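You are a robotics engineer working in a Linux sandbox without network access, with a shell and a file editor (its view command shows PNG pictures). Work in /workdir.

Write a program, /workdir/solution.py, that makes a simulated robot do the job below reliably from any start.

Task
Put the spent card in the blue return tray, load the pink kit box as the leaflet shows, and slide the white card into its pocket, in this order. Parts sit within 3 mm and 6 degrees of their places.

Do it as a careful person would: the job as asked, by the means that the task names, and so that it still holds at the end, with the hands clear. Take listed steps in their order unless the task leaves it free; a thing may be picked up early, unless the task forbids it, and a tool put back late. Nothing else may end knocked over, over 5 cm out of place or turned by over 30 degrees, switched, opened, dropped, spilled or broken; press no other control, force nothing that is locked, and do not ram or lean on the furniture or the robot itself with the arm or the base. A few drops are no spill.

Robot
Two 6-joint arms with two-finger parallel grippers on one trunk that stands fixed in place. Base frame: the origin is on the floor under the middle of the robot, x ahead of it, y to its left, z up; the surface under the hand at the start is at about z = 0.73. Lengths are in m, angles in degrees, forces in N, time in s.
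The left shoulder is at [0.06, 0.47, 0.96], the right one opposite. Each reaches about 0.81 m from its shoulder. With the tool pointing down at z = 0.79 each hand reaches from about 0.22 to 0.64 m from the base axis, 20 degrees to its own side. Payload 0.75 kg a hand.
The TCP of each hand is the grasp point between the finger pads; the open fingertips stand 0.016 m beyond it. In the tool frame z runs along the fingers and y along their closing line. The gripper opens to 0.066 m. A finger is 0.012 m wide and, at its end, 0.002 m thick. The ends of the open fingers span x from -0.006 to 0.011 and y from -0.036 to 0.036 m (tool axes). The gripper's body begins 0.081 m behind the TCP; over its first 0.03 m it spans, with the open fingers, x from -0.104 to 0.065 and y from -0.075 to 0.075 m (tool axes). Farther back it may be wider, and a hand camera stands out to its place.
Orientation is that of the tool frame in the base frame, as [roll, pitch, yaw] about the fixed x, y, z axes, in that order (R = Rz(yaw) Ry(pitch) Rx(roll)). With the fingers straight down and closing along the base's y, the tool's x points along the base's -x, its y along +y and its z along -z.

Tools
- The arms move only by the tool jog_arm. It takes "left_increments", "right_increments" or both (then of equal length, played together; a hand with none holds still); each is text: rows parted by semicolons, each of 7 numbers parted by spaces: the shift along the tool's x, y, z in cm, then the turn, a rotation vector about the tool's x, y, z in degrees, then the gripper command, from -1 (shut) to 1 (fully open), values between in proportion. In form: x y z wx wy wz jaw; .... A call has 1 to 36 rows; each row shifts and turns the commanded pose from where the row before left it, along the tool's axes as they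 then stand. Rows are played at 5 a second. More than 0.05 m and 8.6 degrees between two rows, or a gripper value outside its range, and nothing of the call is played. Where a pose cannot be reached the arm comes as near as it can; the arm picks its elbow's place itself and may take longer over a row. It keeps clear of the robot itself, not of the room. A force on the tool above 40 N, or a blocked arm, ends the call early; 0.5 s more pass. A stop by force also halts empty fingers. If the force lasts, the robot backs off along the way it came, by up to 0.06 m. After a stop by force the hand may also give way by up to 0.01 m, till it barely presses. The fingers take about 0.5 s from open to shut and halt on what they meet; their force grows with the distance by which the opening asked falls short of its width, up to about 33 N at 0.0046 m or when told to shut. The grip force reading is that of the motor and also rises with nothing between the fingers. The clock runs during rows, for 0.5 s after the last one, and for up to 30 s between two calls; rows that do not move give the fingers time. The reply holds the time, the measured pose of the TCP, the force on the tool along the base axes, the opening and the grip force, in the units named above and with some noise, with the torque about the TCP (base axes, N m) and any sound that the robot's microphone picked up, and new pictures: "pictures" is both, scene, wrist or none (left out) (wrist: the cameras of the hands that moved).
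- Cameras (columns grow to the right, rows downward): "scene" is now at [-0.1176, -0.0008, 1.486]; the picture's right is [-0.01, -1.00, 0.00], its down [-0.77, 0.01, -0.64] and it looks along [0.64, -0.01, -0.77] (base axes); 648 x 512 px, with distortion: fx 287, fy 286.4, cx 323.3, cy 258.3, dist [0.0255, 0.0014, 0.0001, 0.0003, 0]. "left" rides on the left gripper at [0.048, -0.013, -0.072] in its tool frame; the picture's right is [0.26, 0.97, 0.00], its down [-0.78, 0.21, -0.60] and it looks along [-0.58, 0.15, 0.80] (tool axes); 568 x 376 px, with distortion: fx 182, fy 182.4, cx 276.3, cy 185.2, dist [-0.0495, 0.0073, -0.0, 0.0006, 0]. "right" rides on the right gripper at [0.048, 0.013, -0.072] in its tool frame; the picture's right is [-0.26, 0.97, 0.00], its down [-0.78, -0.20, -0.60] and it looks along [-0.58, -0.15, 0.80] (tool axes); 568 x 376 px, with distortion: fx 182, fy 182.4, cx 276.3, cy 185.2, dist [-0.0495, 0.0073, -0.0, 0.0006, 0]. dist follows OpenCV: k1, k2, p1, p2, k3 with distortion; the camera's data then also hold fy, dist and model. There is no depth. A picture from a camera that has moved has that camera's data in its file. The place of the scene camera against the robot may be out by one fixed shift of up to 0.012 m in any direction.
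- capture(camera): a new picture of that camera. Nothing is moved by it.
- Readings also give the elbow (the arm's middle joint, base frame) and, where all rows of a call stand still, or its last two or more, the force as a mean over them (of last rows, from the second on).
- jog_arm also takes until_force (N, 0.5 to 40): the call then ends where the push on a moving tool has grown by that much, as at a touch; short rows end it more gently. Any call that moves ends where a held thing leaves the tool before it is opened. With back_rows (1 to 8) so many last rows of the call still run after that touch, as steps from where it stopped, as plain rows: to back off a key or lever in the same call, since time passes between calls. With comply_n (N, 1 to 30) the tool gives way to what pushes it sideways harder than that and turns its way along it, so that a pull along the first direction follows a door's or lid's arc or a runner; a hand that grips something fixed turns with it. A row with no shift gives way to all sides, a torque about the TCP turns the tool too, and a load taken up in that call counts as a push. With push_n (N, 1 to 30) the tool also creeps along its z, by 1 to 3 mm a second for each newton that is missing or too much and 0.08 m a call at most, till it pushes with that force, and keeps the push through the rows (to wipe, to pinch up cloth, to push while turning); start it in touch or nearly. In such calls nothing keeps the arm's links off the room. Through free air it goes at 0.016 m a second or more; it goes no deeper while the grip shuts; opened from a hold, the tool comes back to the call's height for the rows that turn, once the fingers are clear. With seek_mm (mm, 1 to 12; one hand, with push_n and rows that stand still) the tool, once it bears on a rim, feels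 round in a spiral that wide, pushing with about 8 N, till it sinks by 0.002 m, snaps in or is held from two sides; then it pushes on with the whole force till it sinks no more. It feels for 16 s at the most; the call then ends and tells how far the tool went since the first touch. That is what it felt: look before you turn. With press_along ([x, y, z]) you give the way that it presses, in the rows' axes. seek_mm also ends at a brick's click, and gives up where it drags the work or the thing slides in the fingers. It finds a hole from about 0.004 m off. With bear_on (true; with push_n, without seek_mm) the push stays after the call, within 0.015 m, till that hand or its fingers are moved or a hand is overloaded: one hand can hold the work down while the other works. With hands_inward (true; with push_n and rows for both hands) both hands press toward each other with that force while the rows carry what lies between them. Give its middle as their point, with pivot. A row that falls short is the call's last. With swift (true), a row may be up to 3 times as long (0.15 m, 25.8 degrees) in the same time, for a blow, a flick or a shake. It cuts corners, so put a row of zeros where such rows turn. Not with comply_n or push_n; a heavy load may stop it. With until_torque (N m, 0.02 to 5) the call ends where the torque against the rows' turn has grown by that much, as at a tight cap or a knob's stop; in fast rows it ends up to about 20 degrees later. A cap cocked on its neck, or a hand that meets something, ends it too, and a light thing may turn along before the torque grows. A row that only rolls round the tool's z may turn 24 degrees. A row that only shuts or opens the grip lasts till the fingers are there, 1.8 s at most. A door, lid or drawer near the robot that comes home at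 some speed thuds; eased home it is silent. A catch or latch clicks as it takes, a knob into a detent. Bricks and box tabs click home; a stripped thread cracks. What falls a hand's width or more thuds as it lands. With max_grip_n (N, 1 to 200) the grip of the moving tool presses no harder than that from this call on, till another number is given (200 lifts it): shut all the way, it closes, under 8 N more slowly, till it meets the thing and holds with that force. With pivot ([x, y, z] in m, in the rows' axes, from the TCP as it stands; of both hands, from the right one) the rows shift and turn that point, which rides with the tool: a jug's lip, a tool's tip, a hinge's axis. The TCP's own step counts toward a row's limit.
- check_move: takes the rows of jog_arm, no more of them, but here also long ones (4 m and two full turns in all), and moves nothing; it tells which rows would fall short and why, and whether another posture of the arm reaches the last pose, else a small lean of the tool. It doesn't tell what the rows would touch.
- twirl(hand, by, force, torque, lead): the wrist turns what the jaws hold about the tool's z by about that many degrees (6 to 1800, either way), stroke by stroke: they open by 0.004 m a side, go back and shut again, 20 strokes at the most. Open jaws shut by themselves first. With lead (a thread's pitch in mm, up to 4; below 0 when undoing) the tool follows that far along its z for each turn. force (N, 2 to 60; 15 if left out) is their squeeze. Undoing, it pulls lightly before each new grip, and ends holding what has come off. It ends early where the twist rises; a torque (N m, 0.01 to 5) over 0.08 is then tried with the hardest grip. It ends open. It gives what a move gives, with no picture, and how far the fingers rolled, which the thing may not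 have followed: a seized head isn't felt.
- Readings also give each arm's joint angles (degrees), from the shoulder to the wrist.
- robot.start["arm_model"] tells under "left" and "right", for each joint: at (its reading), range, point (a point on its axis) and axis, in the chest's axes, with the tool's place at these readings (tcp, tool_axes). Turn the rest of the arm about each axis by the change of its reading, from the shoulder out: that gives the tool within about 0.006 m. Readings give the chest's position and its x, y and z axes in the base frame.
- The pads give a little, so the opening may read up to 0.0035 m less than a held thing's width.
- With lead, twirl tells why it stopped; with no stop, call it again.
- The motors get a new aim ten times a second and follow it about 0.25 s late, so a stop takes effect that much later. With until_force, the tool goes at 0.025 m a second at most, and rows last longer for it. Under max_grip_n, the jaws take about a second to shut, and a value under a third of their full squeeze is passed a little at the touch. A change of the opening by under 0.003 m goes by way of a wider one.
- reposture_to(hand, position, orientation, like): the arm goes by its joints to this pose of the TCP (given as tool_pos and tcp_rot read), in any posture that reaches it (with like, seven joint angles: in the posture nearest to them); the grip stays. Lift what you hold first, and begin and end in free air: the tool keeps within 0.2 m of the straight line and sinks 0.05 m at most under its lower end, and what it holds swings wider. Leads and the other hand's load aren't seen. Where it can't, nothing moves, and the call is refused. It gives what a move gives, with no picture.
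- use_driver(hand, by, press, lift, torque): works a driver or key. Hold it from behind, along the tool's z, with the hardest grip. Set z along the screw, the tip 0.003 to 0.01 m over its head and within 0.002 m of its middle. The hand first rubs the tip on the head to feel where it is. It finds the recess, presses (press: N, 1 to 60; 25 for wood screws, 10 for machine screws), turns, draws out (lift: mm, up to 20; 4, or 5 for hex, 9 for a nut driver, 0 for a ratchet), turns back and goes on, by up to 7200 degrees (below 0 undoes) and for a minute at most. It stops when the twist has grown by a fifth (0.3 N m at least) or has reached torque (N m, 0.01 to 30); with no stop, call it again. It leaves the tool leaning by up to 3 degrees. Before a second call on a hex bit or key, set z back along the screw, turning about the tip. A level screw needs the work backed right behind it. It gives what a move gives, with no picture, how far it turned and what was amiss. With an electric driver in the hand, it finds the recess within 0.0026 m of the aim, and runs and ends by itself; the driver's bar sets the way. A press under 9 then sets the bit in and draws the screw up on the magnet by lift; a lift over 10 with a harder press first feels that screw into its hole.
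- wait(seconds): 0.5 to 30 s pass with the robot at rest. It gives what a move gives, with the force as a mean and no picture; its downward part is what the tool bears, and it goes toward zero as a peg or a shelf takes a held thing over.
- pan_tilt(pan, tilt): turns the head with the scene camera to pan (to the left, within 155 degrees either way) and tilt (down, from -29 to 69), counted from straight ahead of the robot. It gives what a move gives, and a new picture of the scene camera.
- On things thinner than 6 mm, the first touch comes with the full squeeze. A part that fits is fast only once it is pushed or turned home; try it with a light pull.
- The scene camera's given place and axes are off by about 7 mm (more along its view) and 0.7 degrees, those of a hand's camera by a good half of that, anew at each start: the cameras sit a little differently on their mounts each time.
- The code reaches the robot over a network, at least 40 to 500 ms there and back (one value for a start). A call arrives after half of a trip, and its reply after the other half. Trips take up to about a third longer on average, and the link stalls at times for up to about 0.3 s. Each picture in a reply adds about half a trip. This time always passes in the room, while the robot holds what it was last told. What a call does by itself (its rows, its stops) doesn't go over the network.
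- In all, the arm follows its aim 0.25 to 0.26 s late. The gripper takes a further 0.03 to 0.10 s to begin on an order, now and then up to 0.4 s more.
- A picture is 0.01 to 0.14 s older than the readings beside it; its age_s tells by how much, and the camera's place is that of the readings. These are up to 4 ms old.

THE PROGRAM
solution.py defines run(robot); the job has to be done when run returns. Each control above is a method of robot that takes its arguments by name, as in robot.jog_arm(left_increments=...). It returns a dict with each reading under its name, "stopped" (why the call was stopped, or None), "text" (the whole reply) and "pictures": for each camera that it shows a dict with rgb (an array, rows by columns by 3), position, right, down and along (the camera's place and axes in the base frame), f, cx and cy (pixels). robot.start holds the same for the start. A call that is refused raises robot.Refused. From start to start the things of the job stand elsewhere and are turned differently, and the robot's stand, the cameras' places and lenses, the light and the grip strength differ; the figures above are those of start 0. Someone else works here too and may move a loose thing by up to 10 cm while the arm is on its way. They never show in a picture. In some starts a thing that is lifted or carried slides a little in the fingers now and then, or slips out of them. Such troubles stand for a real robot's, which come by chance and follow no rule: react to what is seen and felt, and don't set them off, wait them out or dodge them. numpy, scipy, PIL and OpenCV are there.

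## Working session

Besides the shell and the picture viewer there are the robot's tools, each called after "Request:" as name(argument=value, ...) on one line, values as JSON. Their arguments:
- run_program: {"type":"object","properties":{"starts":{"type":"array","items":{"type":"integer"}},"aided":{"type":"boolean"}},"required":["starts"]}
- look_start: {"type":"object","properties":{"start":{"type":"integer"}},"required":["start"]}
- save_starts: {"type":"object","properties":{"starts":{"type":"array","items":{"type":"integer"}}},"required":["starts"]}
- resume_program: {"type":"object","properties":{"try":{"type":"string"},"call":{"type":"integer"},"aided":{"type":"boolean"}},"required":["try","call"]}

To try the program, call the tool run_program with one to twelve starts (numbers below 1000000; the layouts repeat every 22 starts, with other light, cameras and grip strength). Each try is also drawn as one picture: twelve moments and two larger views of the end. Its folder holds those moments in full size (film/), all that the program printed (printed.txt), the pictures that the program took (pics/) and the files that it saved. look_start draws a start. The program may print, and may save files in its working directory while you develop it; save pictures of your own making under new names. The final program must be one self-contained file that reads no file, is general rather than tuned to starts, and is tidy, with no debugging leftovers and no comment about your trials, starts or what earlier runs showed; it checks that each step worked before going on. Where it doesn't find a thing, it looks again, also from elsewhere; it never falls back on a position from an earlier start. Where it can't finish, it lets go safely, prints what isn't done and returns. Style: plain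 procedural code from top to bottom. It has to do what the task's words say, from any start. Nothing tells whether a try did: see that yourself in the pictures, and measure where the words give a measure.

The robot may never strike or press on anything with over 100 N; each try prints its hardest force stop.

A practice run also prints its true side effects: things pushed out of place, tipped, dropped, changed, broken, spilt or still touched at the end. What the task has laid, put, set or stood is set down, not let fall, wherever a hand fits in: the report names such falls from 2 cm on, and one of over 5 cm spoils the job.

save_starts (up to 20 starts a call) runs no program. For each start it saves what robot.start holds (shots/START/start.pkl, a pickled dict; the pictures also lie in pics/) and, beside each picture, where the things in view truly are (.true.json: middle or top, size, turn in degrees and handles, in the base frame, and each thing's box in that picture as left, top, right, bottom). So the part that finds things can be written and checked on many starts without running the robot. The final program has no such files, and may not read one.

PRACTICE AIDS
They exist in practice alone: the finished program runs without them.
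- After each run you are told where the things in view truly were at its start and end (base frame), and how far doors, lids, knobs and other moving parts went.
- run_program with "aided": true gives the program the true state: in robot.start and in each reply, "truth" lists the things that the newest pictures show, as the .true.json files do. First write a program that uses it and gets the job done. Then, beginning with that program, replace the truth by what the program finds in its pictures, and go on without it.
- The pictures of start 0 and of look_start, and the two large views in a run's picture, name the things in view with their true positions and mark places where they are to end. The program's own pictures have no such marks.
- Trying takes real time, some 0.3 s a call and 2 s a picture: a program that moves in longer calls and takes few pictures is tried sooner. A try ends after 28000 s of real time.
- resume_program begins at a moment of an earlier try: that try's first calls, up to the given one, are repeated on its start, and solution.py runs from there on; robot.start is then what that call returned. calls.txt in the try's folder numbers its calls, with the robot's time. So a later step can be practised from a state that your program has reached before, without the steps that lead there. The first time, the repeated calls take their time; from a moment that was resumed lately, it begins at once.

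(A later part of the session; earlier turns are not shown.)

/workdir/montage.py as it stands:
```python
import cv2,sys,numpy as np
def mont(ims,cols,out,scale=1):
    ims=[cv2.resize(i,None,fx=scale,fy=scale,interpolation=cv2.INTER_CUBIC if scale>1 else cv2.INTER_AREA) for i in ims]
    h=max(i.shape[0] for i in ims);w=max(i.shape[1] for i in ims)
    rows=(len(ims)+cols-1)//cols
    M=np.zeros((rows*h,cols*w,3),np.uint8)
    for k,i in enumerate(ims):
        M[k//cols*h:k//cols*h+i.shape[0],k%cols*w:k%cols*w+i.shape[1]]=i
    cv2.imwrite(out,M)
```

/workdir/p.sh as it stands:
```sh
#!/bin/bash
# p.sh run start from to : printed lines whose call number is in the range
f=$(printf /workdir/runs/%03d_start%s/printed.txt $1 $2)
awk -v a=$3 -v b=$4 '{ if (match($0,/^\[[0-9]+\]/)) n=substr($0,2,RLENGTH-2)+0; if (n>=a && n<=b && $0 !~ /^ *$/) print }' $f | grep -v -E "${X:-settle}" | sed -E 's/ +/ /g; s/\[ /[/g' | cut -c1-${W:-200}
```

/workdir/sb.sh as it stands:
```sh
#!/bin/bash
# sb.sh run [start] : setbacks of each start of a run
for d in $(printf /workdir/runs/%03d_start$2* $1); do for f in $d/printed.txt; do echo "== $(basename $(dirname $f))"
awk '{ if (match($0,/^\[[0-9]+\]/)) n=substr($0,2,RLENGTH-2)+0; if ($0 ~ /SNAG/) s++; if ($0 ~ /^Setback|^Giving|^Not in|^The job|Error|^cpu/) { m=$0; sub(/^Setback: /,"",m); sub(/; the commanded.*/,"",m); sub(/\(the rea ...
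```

```bash
cd /workdir && cat src/20_edges.py; cat dev/harness.py; cat dev/off.py | head -60
```

```text
# ---------------------------------------------------------------- fitting edge models to pictures

# An edge sample is a row: point, direction, outward normal, kind.
PINK, SLOT, NEST, DARK, BLUE, YELLOW, ANY = range(7)


def segment(a, b, outward, kind, count=None):
    a, b = np.array(a, float), np.array(b, float)
    count = count or max(2, round(np.linalg.norm(b - a) / 0.005))
    share = (np.arange(count)[:, None] + 0.5) / count
    return np.hstack([a + share * (b - a), np.tile([*unit(b - a), *outward, kind], (count, 1))])


def ring(radius, z, kind, count=28, hexagon=False):
    """A circle, or a hexagon with its corners on the x axis and its flats at that radius."""
    angle = (np.arange(count) + 0.5) * 2 * np.pi / count
    face = (np.floor(angle / (60 * DEG)) + 0.5) * 60 * DEG if hexagon else angle
    reach, zero = radius / np.cos(angle - face), np.zeros(count)
    return np.column_stack([reach * np.cos(angle), reach * np.sin(angle), zero + z, -np.sin(face), np.cos(face),
                            zero, np.cos(face), np.sin(face), zero, zero + kind])


def project(view, points):
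    """Pixels of points given in the camera's frame."""
    depth = np.maximum(points[..., 2], 1e-3)
    x, y = points[..., 0] / depth, points[..., 1] / depth
    k1, k2, p1, p2, k3 = view["dist"]
    r = np.minimum(x * x + y * y, 9)
    s = 1 + r * (k1 + r * (k2 + r * k3))
    return np.stack([view["cx"] + view["f"] * (x * s + 2 * p1 * x * y + p2 * (r + 2 * x * x)),
                     view["cy"] + view["fy"] * (y * s + p1 * (r + 2 * y * y) + 2 * p2 * x * y)], -1)


def pixels(view, points):
    return project(view, apply(inverse(view["pose"]), points))


def on_level(view, uv, z):
    """Where the rays through these pixels meet the level z."""
    matrix = np.array([[view["f"], 0, view["cx"]], [0, view["fy"], view["cy"]], [0, 0, 1]])
    flat = cv2.undistortPoints(np.array(uv, float).reshape(-1, 1, 2), matrix, np.array(view["dist"], float))
    rays = np.column_stack([flat.reshape(-1, 2), np.ones(len(flat))]) @ view["pose"][:3, :3].T
    eye = view["pose"][:3, 3]
    return eye + rays * ((z - eye[2]) / np.minimum(rays[:, 2], -1e-3))[:, None]


def look_up(image, uv):
    uv = uv.astype(np.float32)
    return cv2.remap(image, uv[..., 0], uv[..., 1], cv2.INTER_LINEAR)


def blank(view, mask, points):
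    """Blank the outline of a convex solid, given in the camera's frame, in a mask."""
    points = points[points[:, 2] > 0.004]
    if len(points) > 2:
        hull = cv2.convexHull(np.clip(project(view, points), -5000, 5000).round().astype(np.int32))
        cv2.fillConvexPoly(mask, hull, 0)
        cv2.polylines(mask, [hull], True, 0, 2)


def edge_strength(kind, colours, line_width):
    """How well each place along the search lines looks like an edge of that kind."""
    red, green, blue = colours.transpose(2, 0, 1)
    light = colours.mean(2) + 12
    tint = np.ptp(colours, axis=2) / light

    def inside(a, n=5):
        return np.roll(a, n, 1)

    def outside(a, n=6):
        return np.roll(a, -n, 1)

    def slope(a):
        return gaussian_filter1d(a, 1.6, axis=1, order=1)

    if kind == PINK:
        pink = np.minimum(red - green, 2 * (blue - green) + (red - green) / 4) / light
        plain = (outside(pink) < 0.15) & (outside(tint) < 0.45) & (outside(light) > 37)
        return -slope(red - green) / inside(light) * (inside(pink) > 0.3) * plain / 0.04
    if kind == SLOT:
        half = np.clip(np.round(line_width), 1, 14).astype(int)[:, None]
        at, row, last = np.arange(light.shape[1]), np.arange(len(light))[:, None], light.shape[1] - 1
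        total = np.cumsum(light, 1)
        a, b = np.clip(at - half, 1, last), np.clip(at + half, 0, last)
        middle = (total[row, b] - total[row, a - 1]) / (b - a + 1)
        a, b = np.clip(at - half - 3, 0, last), np.clip(at + half + 3, 0, last)
        banks = (light[row, a] + light[row, b]) / 2
        even = (np.abs(light[row, a] - light[row, b]) < 0.4 * banks) & (tint[row, a] < 0.45) & (tint[row, b] < 0.45)
        return (1 - middle / banks) * even / 0.18
    if kind == NEST:
        return slope(light) / outside(light, 4) * (outside(tint, 4) < 0.45) * (inside(tint, 4) < 0.55) / 0.012
    if kind == DARK:
        return slope(light) / (inside(light) + 8) * (inside(light, 9) < 125) / 0.05
    if kind == BLUE:
        return -slope(blue - red) / inside(light) * (inside(blue - red) > 0.4 * inside(light)) / 0.04
    if kind == YELLOW:
        return -slope(green - blue) / inside(light) * (inside(green - blue) > 0.25 * inside(light)) / 0.025
    return np.sqrt((slope(colours) ** 2).mean(2)) / (inside(light, 3) + outside(light, 3)) * 2 / 0.015


def drawn(view, pose, edges):
    """The edge samples that fall in the picture, with their pixels, outward normals and pixels per metre across."""
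    relative = inverse(view["pose"]) @ pose
    points = apply(relative, edges[:, :3])
    uv = project(view, points)
    along = project(view, apply(relative, edges[:, :3] + 1e-4 * edges[:, 3:6])) - uv
    out = project(view, apply(relative, edges[:, :3] + 1e-4 * edges[:, 6:9])) - uv
    normal = unit(along[:, ::-1] * [1, -1])
    scale = (normal * out).sum(1) * 1e4
    normal *= np.sign(scale)[:, None]
    seen = (points[:, 2] > 0.02) & (np.hypot(points[:, 0], points[:, 1]) < 2.3 * points[:, 2])
    if seen.any():
        seen &= look_up(view["free"], np.stack([uv - 2 * normal, uv + 2 * normal], 1)).min(1) > 0.99
    return edges[seen], uv[seen], normal[seen], np.abs(scale[seen])


def find_edges(view, pose, edges, reach):
    """Search across each visible edge sample. Gives those found, where, their normals, and how many were visible."""
    edges, uv, normal, scale = drawn(view, pose, edges)
    if not len(edges):
        return edges, uv, normal, 0
    steps = np.arange(-np.ceil(reach) - 8, np.ceil(reach) + 8.1, 0.5)
    lines = uv[:, None] + steps[:, None] * normal[:, None]
    colours = sum(look_up(view["image"], lines + k * normal[:, None, ::-1] * [1, -1]) for k in (-1, 0, 1)) / 3
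    free = look_up(view["free"], lines) > 0.99
    strength = np.zeros(free.shape)
    for kind in np.unique(edges[:, 9]):
        rows = edges[:, 9] == kind
        strength[rows] = edge_strength(kind, colours[rows], scale[rows] * 0.005)
    strength = np.maximum(strength, 0) * (free & np.roll(free, 3, 1) & np.roll(free, -3, 1))
    before, after = np.roll(strength, 1, 1), np.roll(strength, -1, 1)
    peaks = (strength > 1) & (strength >= before) & (strength >= after) & (np.abs(steps) <= reach)
    merit = peaks * np.sqrt(strength) * (1 - 0.5 * (steps / reach) ** 2)
    best, row = merit.argmax(1), np.arange(len(edges))
    a, b, c = before[row, best], strength[row, best], after[row, best]
    offset = steps[best] + 0.25 * (a - c) / np.minimum(a - 2 * b + c, -1e-6)
    found = merit[row, best] > 0
    return edges[found], (uv + offset[:, None] * normal)[found], normal[found], len(edges)


def fit(views, model, guess, spread, reaches, start=None):
    """Fit a model's edges to pictures, from a guess with this spread (columns of shifts and turns in its own axes).

    model(eye, reach) gives the edges seen from a point of its own frame.
    Gives the pose, what the pictures tell of it (an information matrix), and the number and share of edges that fit.
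    """
    pose, prior = guess if start is None else start, np.linalg.inv(spread @ spread.T)
    for reach in reaches:
        matches = [find_edges(v, pose, model(apply(inverse(pose), v["pose"][:3, 3]), reach), reach) for v in views]
        width = max(reach * 0.45, 1.0)
        for _ in range(3):
            misses, slopes = [], []
            for view, (edges, uv, normal, _) in zip(views, matches):
                relative = inverse(view["pose"]) @ pose
                points = apply(relative, edges[:, :3])
                nudged = project(view, points + 1e-5 * np.vstack([np.zeros(3), relative[:3, :3].T])[:, None])
                across = ((nudged - uv) * normal).sum(2)
                slope = (across[1:] - across[0]).T * 1e5
                misses.append(across[0])
                slopes.append(np.hstack([slope, np.cross(edges[:, :3], slope)]))
            miss, slope = np.concatenate(misses), np.vstack(slopes)
            weight = 1 / (1 + (miss / width) ** 2) ** 2 / width ** 2
            info = slope.T @ (slope * weight[:, None])
            pull = slope.T @ (weight * miss) + prior @ untwist(inverse(guess) @ pose)
            pose = pose @ twist(-np.linalg.solve(info + prior, pull))
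    good = int((np.abs(miss) < 0.9).sum())
    return dict(pose=pose, info=info, good=good, share=good / max(sum(m[3] for m in matches), 1))


def spread_of(mm, degrees, frame=np.eye(4)):
    """A spread along and about the axes of a frame, which is given in the model's own frame."""
    axes = frame[:3, :3]
    carried = np.block([[axes, np.cross(frame[:3, 3], axes.T).T], [np.zeros((3, 3)), axes]])
    return carried * np.r_[np.broadcast_to(mm, 3) * 1e-3, np.broadcast_to(degrees, 3) * DEG]


def box_edges(eye, reach):
    """The edges of the rim and the insert that show from this point."""
    edges = []
    for s in (1, -1):
        if s * eye[0] < OUTER[0] - 0.005 and eye[2] > RIM:
            edges.append(segment((s * OUTER[0], -0.18, RIM), (s * OUTER[0], 0.18, RIM), (s, 0, 1), PINK))
        if s * eye[1] < OUTER[1] - 0.005 and eye[2] > RIM:
            edges.append(segment((-0.13, s * OUTER[1], RIM), (0.13, s * OUTER[1], RIM), (0, s, 1), PINK))
        if (s * eye[0] - RIM_INNER[0]) * np.sign(eye[2] - RIM) > 0.005:
            edges.append(segment((s * RIM_INNER[0], -0.17, RIM), (s * RIM_INNER[0], 0.17, RIM), (-s, 0, 1), PINK))
        if s * eye[0] < INNER[0] - 0.02:
            edges.append(segment((s * INNER[0], -0.165, FOAM), (s * INNER[0], 0.165, FOAM), (-s, 0, 0), PINK))
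        if s * eye[1] < INNER[1] - 0.005:
            edges.append(segment((-0.125, s * INNER[1], FOAM), (0.125, s * INNER[1], FOAM), (0, -s, 0), PINK))
    edges += [segment((-0.125, y, FOAM), (0.125, y, FOAM), (0, 1, 0), SLOT) for y in SLOTS]
    if reach < 5:
        for kind, places in NESTS.items():
            rim = ring(NEST_RADIUS[kind], FOAM, NEST, 24, kind == "stopper")
            edges += [rim + np.r_[place, np.zeros(8)] for place in places]
    edges = np.vstack(edges)
    rays = eye - edges[:, :3]
    at_rim = edges[:, :3] + rays * np.clip((RIM - edges[:, 2]) / np.maximum(rays[:, 2], 1e-6), 0, 1)[:, None]
    return edges[(edges[:, 2] > FOAM + 0.01) | (np.abs(at_rim[:, :2]) < np.array(RIM_INNER) - 0.003).all(1)]


def finger_solids(width):
    """Both fingers as convex solids in the tool's frame."""
    blade = [(8, 0, 15), (-1.5, 0, 15), (8, 2.2, 15), (-1.5, 2.2, 15), (18.2, 4, -35), (18.2, 23.2, -35),
             (-22.7, 5.3, -45), (-22.7, 23.2, -45)]
    heel = [(x, y, z) for y in (5, 23.5) for x, z in ((18.2, -35), (26, -43), (29, -50), (28, -56), (22, -62),
                                                     (20, -75), (-20, -75), (-27, -57), (-22.7, -45))]
    return [(np.array(solid) * 1e-3 + [0, width / 2, 0]) * [1, s, 1] for s in (1, -1) for solid in (blade, heel)]


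def finger_edges(eye, reach):
    """The outline of the open fingers, in the tool's frame."""
    edges = []
    for s in (1, -1):
        a, b, c, o, p = (np.array([(8, -0.2, 15.1), (-1.4, -0.4, 15.3), (-22.7, 5.3, -45), (8, 2.2, 15),
                                   (18.2, 23.2, -35)]) * 1e-3 + [0, OPEN / 2, 0]) * [1, s, 1]
        edges += [segment(b, c, (-1, -s, 0), DARK, 30)[2:], segment(a, b, (0, -s, 1), DARK, 8)[1:-1],
                  segment(o, p, (1, s, 0), DARK, 30)[1:27 if s * eye[1] < 0 else 18]]
    return np.vstack(edges)


# ---------------------------------------------------------------- looking and calibrating

CAL_SPREAD = np.r_[0.015, 0.015, 0.004, np.array([2, 1, 1, 3, 3, 4] + [0.5] * 12) * DEG, [0.004] * 3, [0.35 * DEG] * 3]


def as_view(picture, pose):
    image = picture["rgb"].astype(np.float32)
    free = np.zeros(image.shape[:2], np.float32)
    free[2:-2, 2:-2] = 1
    return dict(picture, image=image, free=free, pose=pose)


def calibrate(hand, play=0.07):
    """Find the arm's joint errors, its place and its camera's mount from its sights of box and fingers.

    play is how many degrees a joint may be off in any one sight. Gives the covariance of the result.
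    """
    arm = arms[hand]
    for _ in range(4):
        normal = np.linalg.inv(arm["doubt"])
        pull = normal @ (arm["prior"] - arm["cal"])
        for sight in arm["sights"]:
            slope, info = np.zeros((6, 27)), sight["info"]
            if sight["q"] is None:
                camera = mount_of(hand)
                slope[:, 21:] = np.eye(6)
            else:
                tool, frames = true_chain(hand, sight["q"])
                camera, joints = tool @ mount_of(hand), joint_twists(frames, np.zeros(3))
                slope[:3, :3] = np.eye(3)
                slope[:, 3:21] = np.hstack([joints, joints * np.sin(sight["q"]), joints * np.cos(sight["q"])])
                slope[:3, 21:24] = slope[3:, 24:] = tool[:3, :3]
                slope[:3, 24:] = np.cross(tool[:3, 3], tool[:3, :3].T).T
                info = info @ np.linalg.inv(np.eye(6) + joints @ joints.T * (play * DEG) ** 2 @ info)
            miss = untwist(sight["camera"] @ inverse(camera))
            if arm["settled"]:
                info = info / (1 + miss @ info @ miss / 60)
            normal += slope.T @ info @ slope
            pull += slope.T @ info @ miss
        arm["cal"] = arm["cal"] + np.linalg.solve(normal, pull)
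    return np.linalg.inv(normal)


def carry_over(hand):
    """Sum up the sights so far. The box stands loose, so it may be nudged before the next one."""
    arm, nudge = arms[hand], np.zeros((27, 3))
    x, y, _ = apply(root_of(hand), arm["shoulder"])
    nudge[:4] = np.array([[1, 0, -y], [0, 1, x], [0, 0, 0], [0, 0, 1]]) * (0.001, 0.001, 0.15 * DEG)
    doubt = calibrate(hand) + nudge @ nudge.T
    arm.update(prior=arm["cal"], doubt=doubt, sights=[])


def blank_arm(view, hand):
    tool, frames = true_chain(hand, arms[hand]["q"])
    solids = [(tool, solid) for solid in finger_solids(arms[hand]["width"]) + [skin(*b, 1) for b in BODY_BLOCKS]]
    for frame, solid in solids + [(tool @ mount_of(hand), LENS), (frames[4], WRIST), (frames[3], FORE), (frames[1], UPPER)]:
        blank(view, view["free"], apply(inverse(view["pose"]) @ frame, solid))


def hand_view(hand):
    """A picture from a hand's camera, with its fingers and the other arm blanked."""
    picture = note(world["robot"].capture(camera=hand))["pictures"][hand]
    view = as_view(picture, tool_of(hand) @ mount_of(hand))
    for solid in finger_solids(arms[hand]["width"]):
        blank(view, view["free"], apply(inverse(mount_of(hand)), solid))
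    blank_arm(view, OTHER[hand])
    return dict(view, hand=hand, q=arms[hand]["q"])


def sight_fingers(hand, view):
    """Find where the camera sits on the hand from the outline of the open fingers."""
    own = as_view(view, mount_of(hand))
    starts = [np.zeros(3)] + [0.006 * s * axis for s in (1, -1) for axis in np.eye(3)]
    fits = [fit([own], finger_edges, shift(*s), spread_of(6, 0.3), (16, 11, 7, 4, 2.5, 2)) for s in starts]
    best = max(fits, key=lambda f: f["good"])
    if best["share"] > 0.6:
        arms[hand]["sights"].append(dict(q=None, camera=inverse(best["pose"]) @ own["pose"], info=best["info"]))
        calibrate(hand)
    return best["share"] > 0.6


def uncovered(view):
    """The view with the things blanked that may cover a part of the box."""
    free = view["free"].copy()
    for thing in things:
        if thing["at"] == "hand" or at_box(thing):
            blank(view, free, apply(inverse(view["pose"]) @ pose_of(thing), corners(size_of(thing)) * 1.1))
    return dict(view, free=free)


def fit_box(view, rough):
    """Fit the box to a hand's picture; from several guesses if its place there is only roughly known."""
    view = uncovered(view)
    if not rough:
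        return fit([view], box_edges, SAME, spread_of(20, 4), (8, 4, 2.5, 2))
    fits = []
    for x, y in ((0, 0), (0.03, 0), (-0.03, 0), (0, 0.03), (0, -0.03)):
        fits.append(fit([view], box_edges, shift(x, y, 0), spread_of(25, 3), (34, 26, 18, 11, 7, 4, 2.5, 2)))
        if fits[-1]["share"] > 0.72:
            break
    return max(fits, key=lambda f: f["good"])


def sight_box(hand, view, rough=False):
    """Refine the arm's calibration, and the view's pose, if the box shows in the view."""
    found = fit_box(view, rough)
    usable = found["share"] > 0.5 and found["good"] > (150 if rough else 60)
    if usable:
        if arms[hand]["settled"]:
            carry_over(hand)
        arms[hand]["sights"].append(dict(q=view["q"], camera=inverse(found["pose"]) @ view["pose"], info=found["info"]))
        calibrate(hand, 0.02 if arms[hand]["settled"] else 0.07)
        #DBG before = view["pose"]
        view["pose"] = true_chain(hand, view["q"])[0] @ mount_of(hand)
        #DBG tip = apply(inverse(mount_of(hand)), PAD); seen = apply(arms[hand]["sights"][-1]["camera"], tip); world['res'] = (found["good"], round(found["share"], 2), (apply(before, tip) - seen) * 1e3, (apply(view["pose"], tip) - seen) * 1e3)
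    #DBG else: world['res'] = ('nobox', found["good"], round(found["share"], 2))
    return usable


def look(camera):
    if camera == "scene":
        return head_view()
    view = hand_view(camera)
    sight_box(camera, view)
    return view


def find_box():
    """Find the box with the head's camera, which fixes the frame that all else is given in."""
    for pan, tilt in ((0, 50), (15, 45), (-15, 55)):
        picture = note(world["robot"].pan_tilt(pan=pan, tilt=tilt))["pictures"]["scene"]
        view = as_view(picture, camera_pose(picture))
        red, green, blue = view["image"].transpose(2, 0, 1)
        pink = np.minimum(red - green, 2 * (blue - green) + (red - green) / 4) > 0.3 * (view["image"].mean(2) + 12)
        count, labels, stats, _ = cv2.connectedComponentsWithStats(cv2.erode(pink.astype(np.uint8), np.ones((2, 2))))
        if count < 2:
            continue
        rows, columns = np.nonzero(labels == 1 + stats[1:, cv2.CC_STAT_AREA].argmax())
        table = 0.73
        outline = on_level(view, np.column_stack([columns, rows]), table + RIM)
        guess = shift(np.percentile(outline[:, 0], 99.5) - OUTER[0], np.percentile(outline[:, 1], [0.5, 99.5]).mean(), table)
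        fits = [fit([view], box_edges, guess @ shift(x, 0, 0) @ turn("z", yaw), spread_of(20, (1, 1, 6)), (9, 6, 4, 2.5, 2))
                for x in (0, -0.02) for yaw in (0, 8, -8)]
        found = max(fits, key=lambda f: f["good"])
        if found["share"] > 0.5:
            world["base"] = inverse(shift(*found["pose"][:2, 3], table) @ turn("z", yaw_of(found["pose"])))
            world["head"] = inverse(found["pose"]) @ view["pose"]
            return dict(view, pose=world["head"])
    raise Trouble("the kit box is not in sight")


def head_view():
    """A picture from the head with the arms blanked. It shows if the box has been nudged."""
    view = as_view(note(world["robot"].capture(camera="scene"))["pictures"]["scene"], world["head"])
    for hand in HANDS:
        blank_arm(view, hand)
    found = fit([uncovered(view)], box_edges, SAME, spread_of((1, 1, 0.01), (0.01, 0.01, 0.15)), (3, 2))
    if found["share"] > 0.5:
        world["head"] = view["pose"] = inverse(found["pose"]) @ view["pose"]
    return view



import pickle as _pk, time as _time, traceback as _tb, sys as _sys
_LOG=[]
class _Rec:
    def __init__(s,robot):
        s._r=robot; s.start=robot.start; s.Refused=robot.Refused; _LOG.append(dict(robot.start,call='start',args={},tag='start'))
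    def __getattr__(s,name):
        def f(**k):
            fr=_sys._getframe(1); st=[]
            while fr and len(st)<9 and fr.f_code.co_name not in('run','_main'): st.append(fr.f_code.co_name); fr=fr.f_back
            snap=_pk.dumps(({a:b for a,b in world.items() if a not in('robot','views')},arms,things)) if name!='capture' and any(n in st for n in('travel','grip')) else None
            t0=_time.time(); r=getattr(s._r,name)(**k); r['wall']=_time.time()-t0
            _LOG.append(dict(r,call=name,args=k,state=snap,tag='<'.join(st),cal={h:(a['cal'].copy(),a['mount'].copy()) for h,a in arms.items()},base=world.get('base'),head=world.get('head'),
                things=[{a:(b.copy() if isinstance(b,np.ndarray) else b) for a,b in t.items()} for t in things]))
            return r
        return f
def dbg(*a): print(f'[{len(_LOG)-1}]',*a)
def fmt(P): return '(%.1f %.1f %.1f | yaw %.1f lean %.1f)'%(*(P[:3,3]*1e3),yaw_of(P),lean_of(P))
def truth(): 
    return next((r['truth'] for r in reversed(_LOG) if r.get('truth')),[])
np.set_printoptions(suppress=True,linewidth=200,precision=2)
_main=run
def run(robot):
    t=_time.process_time(); w=_time.time()
    try: _main(_Rec(robot))
    except Exception: print(_tb.format_exc())
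    finally:
        _dump(); print('cpu',_time.process_time()-t,'wall',_time.time()-w,'calls',len(_LOG),'pics',sum(len(r.get('pictures',())) for r in _LOG)); print(' \n'*3000)
def restore(rundir,k):
    """dev only: take up the state that an earlier try had just before its call k+1"""
    L=_pk.load(open('/workdir/runs/'+rundir+'/log.pkl','rb')); st=L[k+1]['state']
    w,a,t=_pk.loads(st); world.update(w); arms.update(a); things[:]=t; _LOG[0]['truth0']=L[0].get('truth0',L[0].get('truth'))
def tell(kind):
    n={'pin':'flanged pin','stopper':'hex stopper','white card':'order card'}.get(kind,kind)
    T0=_LOG[0].get('truth0') or _LOG[0].get('truth')
    if not T0: return
    c=[t for t in T0 if t['name']=='spent card'][0]; B=np.array(c['centre'])*[1,1,0]+[.152,0,.73]
    dbg('  truth',[(np.round((np.r_[t['centre'][:2],t['foot_top_z'][0]]-B)*1e3).astype(int).tolist(),t['yaw'],t['tilt']) for t in truth() if t['name']==n and 'centre' in t])

def _dump():
    out=[]
    for r in _LOG:
        r=dict(r)
        if r.get('pictures'): r['pictures']={c:dict(p,rgb=cv2.imencode('.jpg',p['rgb'],[cv2.IMWRITE_JPEG_QUALITY,97,cv2.IMWRITE_JPEG_SAMPLING_FACTOR,cv2.IMWRITE_JPEG_SAMPLING_FACTOR_444])[1]) for c,p in r['pictures'].items()}
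        out.append(r)
    _pk.dump(out,open('log.pkl','wb'))
"""offline helpers: load a run's log into the solution's state"""
import sys,glob,pickle,types,numpy as np,cv2
sys.path.insert(0,'/workdir'); sys.path.insert(0,'/workdir/dev')
from show import load,rdir
from montage import mont
S=types.ModuleType('S')
exec(compile(''.join(open(f).read() for f in sorted(glob.glob('/workdir/src/*.py'))).replace('#DBG ',''),'SRC','exec'),S.__dict__)
S.dbg=print; S.world['res']=(0,0)
S.fmt=lambda P:'(%.1f %.1f %.1f | yaw %.1f lean %.1f)'%(*(P[:3,3]*1e3),S.yaw_of(P),S.lean_of(P))
globals().update({k:v for k,v in S.__dict__.items() if not k.startswith('__')})
np.set_printoptions(suppress=True,linewidth=200,precision=2)
def state(L,i,calfrom=None):
    r=L[i]; c=L[calfrom if calfrom is not None else min(i+1,len(L)-1)]
    S.world.update(base=c["base"],head=c["head"],unseen=0,setbacks=0)
    for h in HANDS:
        S.arms[h]=dict(shoulder=np.array([0.06,0.47*SIDE[h],0.96]),cal=c['cal'][h][0].copy(),mount=c['cal'][h][1],held=None,sights=[],settled=True,jaw=1.,prior=c["cal"][h][0].copy(),doubt=np.diag((CAL_SPREAD*.1)**2),lag=np.zeros((2,6)))
    for k in range(i+1):
        if 'left_tool_pos' in L[k] or 'right_tool_pos' in L[k]: note(L[k])
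    S.things[:]=[dict(t) for t in r.get('things',[])]
    for t in S.things:
        if t['at']=='hand': S.arms[t['hand']]['held']=t
def getview(L,i,cam,calfrom=None):
    state(L,i,calfrom); p=L[i]['pictures'][cam]; p=dict(p,rgb=p['rgb'])
    if cam=='scene': return as_view(p,S.world['head'])
    v=as_view(p,tool_of(cam)@mount_of(cam))
    for s in finger_solids(S.arms[cam]['width']): blank(v,v['free'],apply(inverse(mount_of(cam)),s))
    blank_arm(v,OTHER[cam])
    return dict(v,hand=cam,q=S.arms[cam]['q'])
def rectify(v,origin,ex,ey,xr,yr,ppm=5000,grid=.01,gamma=1):
    xs=np.arange(*xr,1/ppm); ys=np.arange(*yr,1/ppm)[::-1]
    P=np.array(origin)+xs[None,:,None]*np.array(ex)+ys[:,None,None]*np.array(ey)
    uv=pixels(v,P).astype(np.float32)
    im=cv2.remap(v['rgb'],uv[...,0],uv[...,1],cv2.INTER_CUBIC)[:,:,::-1]
    im=(255*(im/255.)**gamma).astype(np.uint8).copy()
    for x in np.arange(np.ceil(xr[0]/grid)*grid,xr[1],grid):
        u=int((x-xr[0])*ppm); cv2.putText(im,'%d'%round(x*1e3),(u-8,12),0,.4,(0,255,0),1)
        for y in np.arange(np.ceil(yr[0]/grid)*grid,yr[1],grid):
            w=int((yr[1]-y)*ppm); cv2.circle(im,(u,w),1,(0,255,0),-1); cv2.putText(im,'%d'%round(y*1e3),(0,w+4),0,.4,(0,255,0),1)
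    return im
def crop(v,centre,half=50,sc=6,pts=(),gamma=1):
    c=np.round(centre).astype(int); M=np.array([[sc,0,-(c[0]-half)*sc],[0,sc,-(c[1]-half)*sc]],float)
    im=cv2.warpAffine(v['rgb'][:,:,::-1],M,(2*half*sc,2*half*sc),flags=cv2.INTER_CUBIC)
    im=(255*(im/255.)**gamma).astype(np.uint8).copy()
    for k,P in enumerate(pts):
        for u in np.array(P).reshape(-1,2): cv2.circle(im,tuple(np.clip(M@[*u,1],-9999,9999).round().astype(int)),1,((0,0,255),(0,255,0),(255,100,0),(0,255,255))[k%4],-1)
    return im
def save(ims,cols,sc=1,name='a'): mont(ims,cols,f'/workdir/tmp/{name}.png',sc)
def truths(L,i=0):
    T0={}
    for t in L[i]['truth']: T0.setdefault(t['name'],[]).append(t)
    return T0
```

```bash
cd /workdir && ./sb.sh 21 | cut -c1-900; ls runs/021_start69/pics | wc -l
```

```text
== 021_start66
95 the right arm stopped in row 9 (right hand): the held thing left the tool | 253 (1 snags) the right arm stopped in row 14 (right hand): the held thing left the tool | 368 (7 snags) the stopper does not go in. | 408 (1 snags) the stopper does not show in the right hand. | 408 the right arm stopped in row 1 (right hand): the held thing left the tool | 707 (4 snags) The job is done. | 707 cpu 211.883533586 wall 2391.733848810196 calls 710 pics 322 | 
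== 021_start68
245 (4 snags) the right arm stopped in row 10 (right hand): the held thing left the tool | 522 (1 snags) The job is done. | 522 cpu 111.873022225 wall 1719.6955034732819 calls 525 pics 244 | 
== 021_start69
215 the left arm stopped in row 9 (left hand): the held thing left the tool | 349 (5 snags) the right hand does not get round the stopper. | 369 the stopper slid to the edge of the fingers. | 386 the stopper slid to the edge of the fingers. | 409 the bump stop is not where it was. | 455 the right arm stopped in row 10 (right hand): the held thing left the tool | 475 the right arm stopped in row 6 (right hand): the force on the tool passed its limit at 40 N  | 588 (6 snags) the bump stop does not go in. | 644 (6 snags) the bump stop does not go in. | 704 (6 snags) the bump stop does not go in. | 763 (6 snags) the bump stop does not go in. | 829 (6 snags) the bump stop does not go in. | 885 (6 snags) the bump stop does not go in. | 941 (6 snags) the bump stop does not go in. | 944 Giving up: the bump stop does not get to its place. | 954 Not in place: bump stop, divider, divider, white car
== 021_start71
235 (1 snags) the right arm does not reach. | 567 (5 snags) The job is done. | 567 cpu 105.575293587 wall 1690.247083902359 calls 570 pics 253 | 
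== 021_start74
491 (6 snags) The job is done. | 491 cpu 87.630241565 wall 1584.614060640335 calls 494 pics 231 | 
== 021_start76
191 the left arm stopped in row 1 (left hand): the held thing left the tool | 523 (5 snags) The job is done. | 523 cpu 108.623620148 wall 1503.3614497184753 calls 526 pics 245 | 
== 021_start79
67 no hand can bring the spent card to its place. | 70 no hand can bring the spent card to its place. | 73 no hand can bring the spent card to its place. | 76 no hand can bring the spent card to its place. | 79 no hand can bring the spent card to its place. | 82 no hand can bring the spent card to its place. | 85 no hand can bring the spent card to its place. | 88 no hand can bring the spent card to its place. | 91 no hand can bring the spent card to its place. | 94 Giving up: the spent card does not get to its place. | 94 Not in place: spent card, pin, pin, pin, stopper, stopper, stopper, bump stop, bump stop, divider, divider, wh | 94 cpu 37.865549564 wall 352.8862566947937 calls 99 pics 53 | 
== 021_start82
552 (8 snags) The job is done. | 552 cpu 103.378860897 wall 1543.8902583122253 calls 555 pics 255 | 
== 021_start84
494 (13 snags) the bump stop does not go in. | 712 (6 snags) the white card does not go in. | 770 (1 snags) The job is done. | 770 cpu 132.692039113 wall 2294.743063688278 calls 773 pics 339 | 
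== 021_start85
181 (6 snags) the pin does not go in. | 257 no hand can bring the pin to its place. | 257 no hand can bring the pin to its place. | 257 no hand can bring the pin to its place. | 257 no hand can bring the pin to its place. | 257 no hand can bring the pin to its place. | 257 no hand can bring the pin to its place. | 257 no hand can bring the pin to its place. | 257 no hand can bring the pin to its place. | 257 no hand can bring the pin to its place. | 257 Giving up: the pin does not get to its place. | 257 Not in place: pin, stopper, stopper, stopper, bump stop, bump stop, divider, divider, white card. | 257 cpu 216.837237055 wall 1166.1542301177979 calls 259 pics 103 | 
790
```

```bash
cd /workdir && X="settle|steer|part\?|locate|stage|fallen\?" W=220 ./p.sh 21 69 200 600
```

```text
[207] truth [([0, 110, 94], -75.0, 0), ([-70, 110, 94], -134.0, 0), ([71, 109, 94], -81.0, 0)]
[207] PLAN stopper (-221.0 -128.8 3.2 | yaw 19.9 lean 0.0) -1.8 left take [-0. -0. 24.5] (-222.5 -127.9 36.1 | yaw 149.9 lean 148.0) -> goal (70.0 0.0 97.0 | yaw 0.0 lean 0.0)
[215] PLAN stopper (-219.6 -128.1 22.5 | yaw 19.2 lean 0.5) -0.0 left carry [0.31 -0.64 25.88] (69.2 0.6 131.3 | yaw 129.9 lean 148.1) -> goal (70.0 0.0 97.0 | yaw 0.0 lean 0.0)
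Setback: the left arm stopped in row 9 (left hand): the held thing left the tool; the commanded pose is now the measured one.
[216] SETBACK 485.6
[216] truth [([-266, -155, -9], 132.0, 96), ([-144, -370, 4], 85.0, 0), ([-234, -461, 0], -116.0, 0)]
[217] reset left False
[220] reset right False
[230] truth [([-266, -155, -9], 132.0, 96), ([-144, -370, 4], 85.0, 0), ([-234, -461, 0], -116.0, 0)]
[230] PLAN stopper (-144.6 -369.6 -0.0 | yaw -4.3 lean 0.0) -6.0 right take [0. 0. 24.5] (-140.0 -370.0 31.7 | yaw -4.3 lean 127.0) -> goal (70.0 0.0 97.0 | yaw 0.0 lean 0.0)
[238] PLAN stopper (-142.9 -368.6 27.8 | yaw -5.0 lean 2.6) -0.7 right carry [0.07 -0. 24.21] (67.7 -3.6 128.6 | yaw -120.3 lean 129.9) -> goal (70.0 0.0 97.0 | yaw 0.0 lean 0.0)
[248] SNAG [0.77 2.59 8.28]
[261] SNAG [0.36 1.94 8.16]
[269] SNAG [2.13 0.76 9.28]
[277] SNAG [3.03 1.95 8.83]
[285] SNAG [1.8 2.86 8.66]
[295] truth [([-266, -155, -9], 132.0, 96), ([70, 0, 97], -24.0, 0), ([-234, -461, 0], -116.0, 0)]
[295] PLAN stopper (-232.4 -461.0 3.7 | yaw -24.3 lean 0.0) -4.4 right take [-0. 0. 24.5] (-231.6 -463.6 36.3 | yaw -74.3 lean 141.0) -> goal (0.0 0.0 97.0 | yaw 0.0 lean 0.0)
[306] PLAN stopper (-240.1 -458.3 24.9 | yaw -26.6 lean 0.7) -0.1 right carry [-0.6 0.35 24.62] (-1.0 -1.8 129.7 | yaw -109.4 lean 141.4) -> goal (0.0 0.0 97.0 | yaw 0.0 lean 0.0)
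[318] truth [([-266, -155, -9], 132.0, 96), ([70, 0, 97], -24.0, 0), ([1, 1, 97], -150.0, 0)]
[318] PLAN stopper (-252.9 -148.2 17.7 | yaw -54.0 lean 96.1) -20.7 right take [-0. 3.5 17. ] (-263.2 -165.2 23.6 | yaw 126.0 lean 144.7) -> rest (-73.5 -315.3 17.3 | yaw 36.9 lean 94.0)
[321] PLAN stopper (-254.9 -149.1 15.4 | yaw -57.8 lean 94.5) -20.8 right take [-2.68 2.25 17. ] (-265.5 -165.8 21.6 | yaw 123.2 lean 144.0) -> rest (-73.5 -315.3 17.3 | yaw 36.9 lean 94.0)
[329] PLAN stopper (-256.4 -149.5 33.9 | yaw -55.7 lean 94.6) -15.2 right carry [1.83 3.61 16.85] (-60.0 -328.1 27.5 | yaw -150.1 lean 174.1) -> rest (-73.5 -315.3 17.3 | yaw 36.9 lean 94.0)
[339] PLAN stopper (-73.5 -315.3 17.3 | yaw 30.0 lean 94.0) -7.1 right take [-1.8 -2.14 26.61] (-58.6 -346.2 21.9 | yaw 135.2 lean 135.0) -> goal (-70.0 0.0 97.0 | yaw 0.0 lean 0.0)
[341] PLAN stopper (-73.2 -315.6 16.9 | yaw 32.1 lean 92.4) -3.6 right take [-1.8 -2.14 26.61] (-54.4 -344.1 22.7 | yaw 110.8 lean 138.9) -> goal (-70.0 0.0 97.0 | yaw 0.0 lean 0.0)
Setback: the right hand does not get round the stopper.
[351] SETBACK 823.1
[351] truth [([-60, -334, 2], -149.0, 94), ([70, 0, 97], -24.0, 0), ([1, 1, 97], -150.0, 0)]
[351] PLAN stopper (-71.0 -315.5 19.6 | yaw 33.5 lean 94.4) -3.9 right take [-1.8 -2.14 26.61] (-52.2 -344.2 24.1 | yaw 111.2 lean 137.1) -> goal (-70.0 0.0 97.0 | yaw 0.0 lean 0.0)
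Setback: the stopper slid to the edge of the fingers.
[371] SETBACK 852.5
[371] truth [([-58, -335, 2], -150.0, 94), ([70, 0, 97], -24.0, 0), ([1, 1, 97], -150.0, 0)]
[371] PLAN stopper (-72.7 -319.7 18.5 | yaw 33.0 lean 93.5) -4.0 right take [-1.8 -2.14 26.61] (-53.8 -348.2 23.7 | yaw 111.9 lean 138.1) -> goal (-70.0 0.0 97.0 | yaw 0.0 lean 0.0)
Setback: the stopper slid to the edge of the fingers.
[388] SETBACK 877.7
[388] truth [([-57, -336, 2], -151.0, 94), ([70, 0, 97], -24.0, 0), ([1, 1, 97], -150.0, 0)]
[388] PLAN stopper (-69.9 -320.2 19.0 | yaw 32.6 lean 94.4) -5.0 right take [-1.8 -2.14 26.61] (-51.5 -349.1 23.7 | yaw 110.3 lean 137.1) -> goal (-70.0 0.0 97.0 | yaw 0.0 lean 0.0)
[396] PLAN stopper (-70.9 -319.1 39.2 | yaw 33.3 lean 95.2) -0.8 right carry [-1.91 4.28 27.29] (-66.3 -8.7 131.4 | yaw -71.4 lean 125.6) -> goal (-70.0 0.0 97.0 | yaw 0.0 lean 0.0)
[407] truth [([-70, 0, 97], 33.0, 0), ([70, 0, 97], -24.0, 0), ([1, 1, 97], -150.0, 0)]
[407] PLAN bump stop (-112.4 -452.1 0.0 | yaw 0.0 lean 0.0) -6.4 right take [-0. 0. 23.] (-112.6 -452.5 31.6 | yaw -110.0 lean 156.0) -> goal (40.0 -110.0 100.0 | yaw 0.0 lean 0.0)
Setback: the bump stop is not where it was.
[409] SETBACK 920.0
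[409] truth [([-227, -220, 0], -131.0, 0), ([-75, -402, 4], -45.0, 0)]
[421] truth [([-227, -220, 0], -131.0, 0), ([-75, -402, 4], -45.0, 0)]
[421] PLAN bump stop (-228.8 -218.2 -0.2 | yaw -0.0 lean 0.0) -7.3 right take [-0. 0. 23.] (-229.3 -218.1 31.4 | yaw 170.0 lean 156.0) -> goal (40.0 -110.0 100.0 | yaw 0.0 lean 0.0)
[429] PLAN bump stop (-228.2 -219.2 22.4 | yaw -0.0 lean 1.0) -4.7 right carry [-0.55 0.35 22.64] (38.8 -109.7 131.2 | yaw -179.8 lean 155.2) -> goal (40.0 -110.0 100.0 | yaw 0.0 lean 0.0)
[441] truth [([40, -110, 94], -126.0, 0), ([-75, -402, 4], -45.0, 0)]
[441] PLAN bump stop (-82.0 -399.5 36.4 | yaw 121.2 lean 157.8) -25.9 right take [-3.03 0. 18.25] (-67.1 -407.0 24.6 | yaw 152.2 lean 139.0) -> rest (-88.0 -330.0 23.0 | yaw 90.0 lean 90.0)
[443] PLAN bump stop (-76.2 -401.4 37.4 | yaw 122.0 lean 169.0) -27.4 right take [-2.47 0. 17.53] (-64.8 -399.2 24.5 | yaw -166.4 lean 138.7) -> rest (-88.0 -330.0 23.0 | yaw 90.0 lean 90.0)
[445] PLAN bump stop (-75.2 -398.6 36.4 | yaw 121.8 lean 171.6) -27.1 right take [3.03 0. 18.25] (-71.6 -407.2 25.5 | yaw -69.2 lean 124.0) -> rest (-42.0 -330.0 23.0 | yaw -90.0 lean 90.0)
[447] PLAN bump stop (-78.6 -399.7 35.1 | yaw 121.4 lean 178.6) -27.6 right take [-2.47 0. 17.53] (-84.3 -390.9 21.3 | yaw -57.6 lean 135.9) -> rest (-88.0 -330.0 23.0 | yaw 90.0 lean 90.0)
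[455] PLAN bump stop (-77.4 -401.8 54.2 | yaw 121.5 lean 177.2) -24.7 right carry [1.87 -0.18 16.54] (-74.9 -326.5 32.1 | yaw -162.4 lean 132.4) -> rest (-88.0 -330.0 23.0 | yaw 90.0 lean 90.0)
Setback: the right arm stopped in row 10 (right hand): the held thing left the tool; the commanded pose is now the measured one.
[456] SETBACK 1113.2
[456] truth [([40, -110, 94], -126.0, 0), ([-77, -414, 4], -48.0, 0)]
[457] reset right False
[469] truth [([40, -110, 94], -126.0, 0), ([-77, -414, 4], -48.0, 0)]
[469] PLAN bump stop (-81.4 -412.2 37.3 | yaw 91.6 lean 154.1) -26.2 right take [-3.03 0. 18.25] (-70.0 -425.0 26.3 | yaw 130.0 lean 139.9) -> rest (-76.5 -310.1 23.0 | yaw 30.0 lean 90.0)
[471] PLAN bump stop (-75.9 -411.7 37.1 | yaw 92.4 lean 166.3) -27.6 right take [-3.03 0. 18.25] (-75.5 -426.8 23.5 | yaw 91.4 lean 133.7) -> rest (-76.5 -310.1 23.0 | yaw 30.0 lean 90.0)
Setback: the right arm stopped in row 6 (right hand): the force on the tool passed its limit at 40 N (the readings are from after the stop); the commanded pose is now the measured one.
[476] SETBACK 1205.9
[476] truth [([40, -110, 94], -126.0, 0), ([-75, -414, 4], -47.0, 2)]
[476] PLAN bump stop (-80.5 -413.4 34.1 | yaw 92.6 lean 177.5) -29.0 right take [3.03 0. 18.25] (-77.2 -421.7 22.8 | yaw -68.8 lean 122.4) -> rest (-42.0 -330.0 23.0 | yaw -90.0 lean 90.0)
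[477] reset right False
[487] PLAN bump stop (-76.6 -412.0 57.8 | yaw 92.2 lean 178.0) -23.8 right carry [-2.48 1.13 18.93] (-75.3 -328.4 31.4 | yaw 6.0 lean 151.8) -> rest (-88.0 -330.0 23.0 | yaw 90.0 lean 90.0)
[495] PLAN bump stop (-88.0 -330.0 23.0 | yaw 90.0 lean 90.0) -16.6 right take [-2.8 0. 25.11] (-55.7 -331.3 30.3 | yaw -172.5 lean 141.9) -> rest (35.0 -55.0 105.6 | yaw 0.0 lean 0.0)
[505] PLAN bump stop (-87.5 -325.4 45.0 | yaw 104.2 lean 92.4) -13.2 right carry [-1.17 0.24 23.8 ] (-2.3 49.5 136.5 | yaw -109.4 lean 125.2) -> rest (0.0 55.0 105.6 | yaw 0.0 lean 0.0)
[516] PLAN bump stop (-0.0 55.0 105.6 | yaw 70.0 lean 0.0) -5.0 left take [-0. 0. 23.] (-1.4 57.3 136.7 | yaw 120.0 lean 141.0) -> goal (-40.0 -110.0 100.0 | yaw 0.0 lean 0.0)
[518] reset left False
[520] PLAN bump stop (4.7 48.7 114.7 | yaw 70.0 lean 0.0) -5.0 left take [-0. 0. 23.] (3.5 49.8 146.1 | yaw 140.0 lean 148.0) -> goal (-40.0 -110.0 100.0 | yaw 0.0 lean 0.0)
[528] PLAN bump stop (4.1 54.4 144.4 | yaw 70.6 lean 2.8) -4.6 left carry [-0.23 -0.21 21.24] (-40.3 -109.0 129.7 | yaw 100.0 lean 150.5) -> goal (-40.0 -110.0 100.0 | yaw 0.0 lean 0.0)
[538] SNAG [1.77 -3.24 11.29]
[553] SNAG [2.36 -4.11 11.31]
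[562] SNAG [2.36 -2.13 11.43]
[572] SNAG [2.48 -3.37 11.5 ]
[579] SNAG [-0.77 0.31 11.68]
[588] SNAG [0.61 -2.46 12.08]
Setback: the bump stop does not go in.
[589] SETBACK 1432.4
[589] truth [([40, -110, 94], -126.0, 0), ([-43, -106, 93], 151.0, 178)]
[591] PLAN bump stop (-42.8 -107.9 110.6 | yaw 30.3 lean 0.7) -3.5 left carry [0.72 0.76 20.84] (-39.4 -105.7 128.7 | yaw 92.6 lean 136.7) -> goal (-40.0 -110.0 100.0 | yaw 0.0 lean 0.0)
[599] SNAG [2.8 -3.72 11.51]
```

```bash
cd /workdir && for s in 66 68 71 74 76 82 84 85; do echo "== $s"; X="settle|steer|part\?|locate|stage|fallen\?|truth|reset|stand|plate|tray|yellow" W=220 ./p.sh 21 $s 0 900 | grep -E "SNAG|carry.*goal" | awk '/PLAN/{p=$3" "$4" "$0; sub(/.*PLAN /,"",p); match(p,/(left|right) carry/); h=substr(p,RSTART,RLENGTH-6); k=p; sub(/ \(.*/,"",k); g=p; sub(/.*goal /,"",g); sub(/ \|.*/,")",g); t=p; sub(/\) ->.*/,"",t); sub(/.*lean /,"",t); cur=k" "h" "g" tilt "180-t; shown=0} /SNAG/{ if(!shown){printf "\n  %s:", cur; shown=1}; printf " %s", $0}' | sed 's/SNAG //g'; echo; done | cut -c1-330
```

```text
== 66

  pin left (-70.0 110.0 94.0) tilt 1.3: [229] [5.05 -2.26 11.44]
  stopper right (70.0 0.0 97.0) tilt 54.6: [285] [0.96 1.62 9.02]
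  stopper right (0.0 0.0 97.0) tilt 38.5: [323] [0.41 1.81 10.4 ] [337] [1.55 0.03 9.69] [345] [3.51 -0.03 10.57] [354] [1.65 -0.6 7.73] [361] [1.7 3.16 11.21] [368] [3.23 1.88 11.73]
  stopper right (0.0 0.0 97.0) tilt 36.2: [380] [0.01 -1. 9.38]
  stopper right (-70.0 0.0 97.0) tilt 24.8: [439] [-0.79 -3.66 4.83]
  divider right (0.0 -55.0 82.0) tilt 24.4: [565] [2.45 2.12 15.58 2.43 5.19 14.36]
  white card left (-152.0 0.0 140.0) tilt 2.4: [672] [-2.4 -2.49 5.6 0.45 -2.51 4.97] [683] [-6.09 -1.04 2.05 -2.48 -1.08 4.59]
== 68

  pin left (70.0 110.0 100.0) tilt 41.9: [118] [-1.66 0.01 4.5 ] [132] [0.02 -0.61 5.72]
  pin right (0.0 110.0 94.0) tilt 48: [162] [1.94 1.11 11.02]
  stopper right (70.0 0.0 97.0) tilt 44.7: [218] [2.38 2.17 10.6 ]
  stopper right (0.0 0.0 97.0) tilt 32.7: [277] [-0.35 -0.08 9.9 ]
== 71

  stopper left (70.0 0.0 97.0) tilt 43.9: [202] [1.99 -1.57 9.1 ]
  stopper left (0.0 0.0 97.0) tilt 41.4: [264] [0.58 -0.88 9.98]
  divider left (0.0 55.0 74.0) tilt 17.5: [452] [2.5 -3.66 14.1 2.52 -2.96 17.06]
  white card left (-152.0 0.0 140.0) tilt 3.8: [512] [-0.78 -3.16 8.09 -1.1 -4.08 -11.56] [527] [-1.99 3.58 -8.59 -1.93 3.08 5.93] [543] [-2.52 -0.79 6.06 -3.64 -0.82 2.83]
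== 74

  stopper right (70.0 0.0 97.0) tilt 32: [168] [1.59 -0.37 8.19]
  stopper right (0.0 0.0 97.0) tilt 16.4: [204] [-0.6 -0.11 7.35] [216] [0.77 -0.15 9.56] [224] [-0.53 -0.15 9.92]
  bump stop right (40.0 -110.0 100.0) tilt 7.8: [275] [6.49 -0.12 6.52]
  divider right (0.0 -55.0 90.0) tilt 16.2: [381] [0.1 0.8 4.58 0.08 -1.91 2.77]
== 76

  stopper right (70.0 0.0 97.0) tilt 38.6: [224] [0.85 0.35 9.89] [236] [0.21 0.29 8.55] [244] [2.51 3.05 10.53]
  bump stop right (-40.0 -110.0 100.0) tilt 1.3: [335] [-2.75 0.17 5.97] [348] [2.49 1.36 4.64]
== 82

  stopper left (70.0 0.0 97.0) tilt 26.2: [202] [1.39 -0.61 8.91]
  stopper left (-70.0 0.0 97.0) tilt 9.8: [276] [-0.79 0.06 6.49] [290] [1.19 -1.7 10.55] [298] [-0.79 -1.18 9.33]
  white card left (-152.0 0.0 140.0) tilt 3.6: [485] [-1.38 -1.99 7.61 -0.28 -2.61 -8.51] [500] [-1.14 -1.91 7.59 -0.79 -2.29 -4.99] [512] [-0.38 -3.95 8.3 -0.58 -4. 3.65] [529] [0.1 -1.45 7.08 1.26 -1.92 -6.79]
== 84

  stopper left (70.0 0.0 97.0) tilt 54.3: [228] [0.75 -0.26 9.75]
  stopper left (-70.0 0.0 101.0) tilt 26: [322] [0.62 -0.92 4.66]
  bump stop right (40.0 -110.0 100.0) tilt 43.1: [359] [3.25 4.71 7.45] [375] [2.81 4.5 6.51] [385] [6.68 4.35 10.85] [396] [7.89 5.79 23.59] [406] [0.17 -0.56 4.18]
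  bump stop right (-40.0 -110.0 94.0) tilt 22.1: [436] [7.67 5.14 14.44] [452] [4.76 6.03 12.6 ] [462] [9.3 7.13 17.04] [473] [14.14 9.73 26.7 ] [483] [7.35 5.68 13.51] [494] [7.31 5.84 13.97]
  white card left (-152.0 0.0 152.0) tilt 2.7: [640] [-0.92 -2.06 8.25 -0.24 -2.06 7.84] [656] [-4.33 -2.67 9.57 -2.08 -3.37 -7.35] [668] [0.13 -1.92 7.46 1.62 -1.93 5.82] [684] [-1.14 -3.84 10.35 -0.47 -4.47 -6.01] [700] [-2.64 -3.4 8.31 -1.13 -3.46 3.32] [712] [2.16 -4.58 6.88 2.99 -4.59 4.87]
  white card left (-152.0 0.0 140.0) tilt 13.7: [746] [-3.5 -10.38 11.52 -1.55 -11.19 -6.78]
== 85

  pin left (70.0 110.0 100.0) tilt 43.6: [122] [6.26 -3.7 22.68] [137] [-69.99 30.94 11.43] [148] [-67.27 28.45 10.27] [159] [-64.57 31.11 14.76] [170] [-61.07 28.32 13.55] [181] [-64.16 29.86 9.35]
```

```bash
cd /workdir; grep -l seek_mm runs/*/solution.py | head
```

```text
(no output)
```

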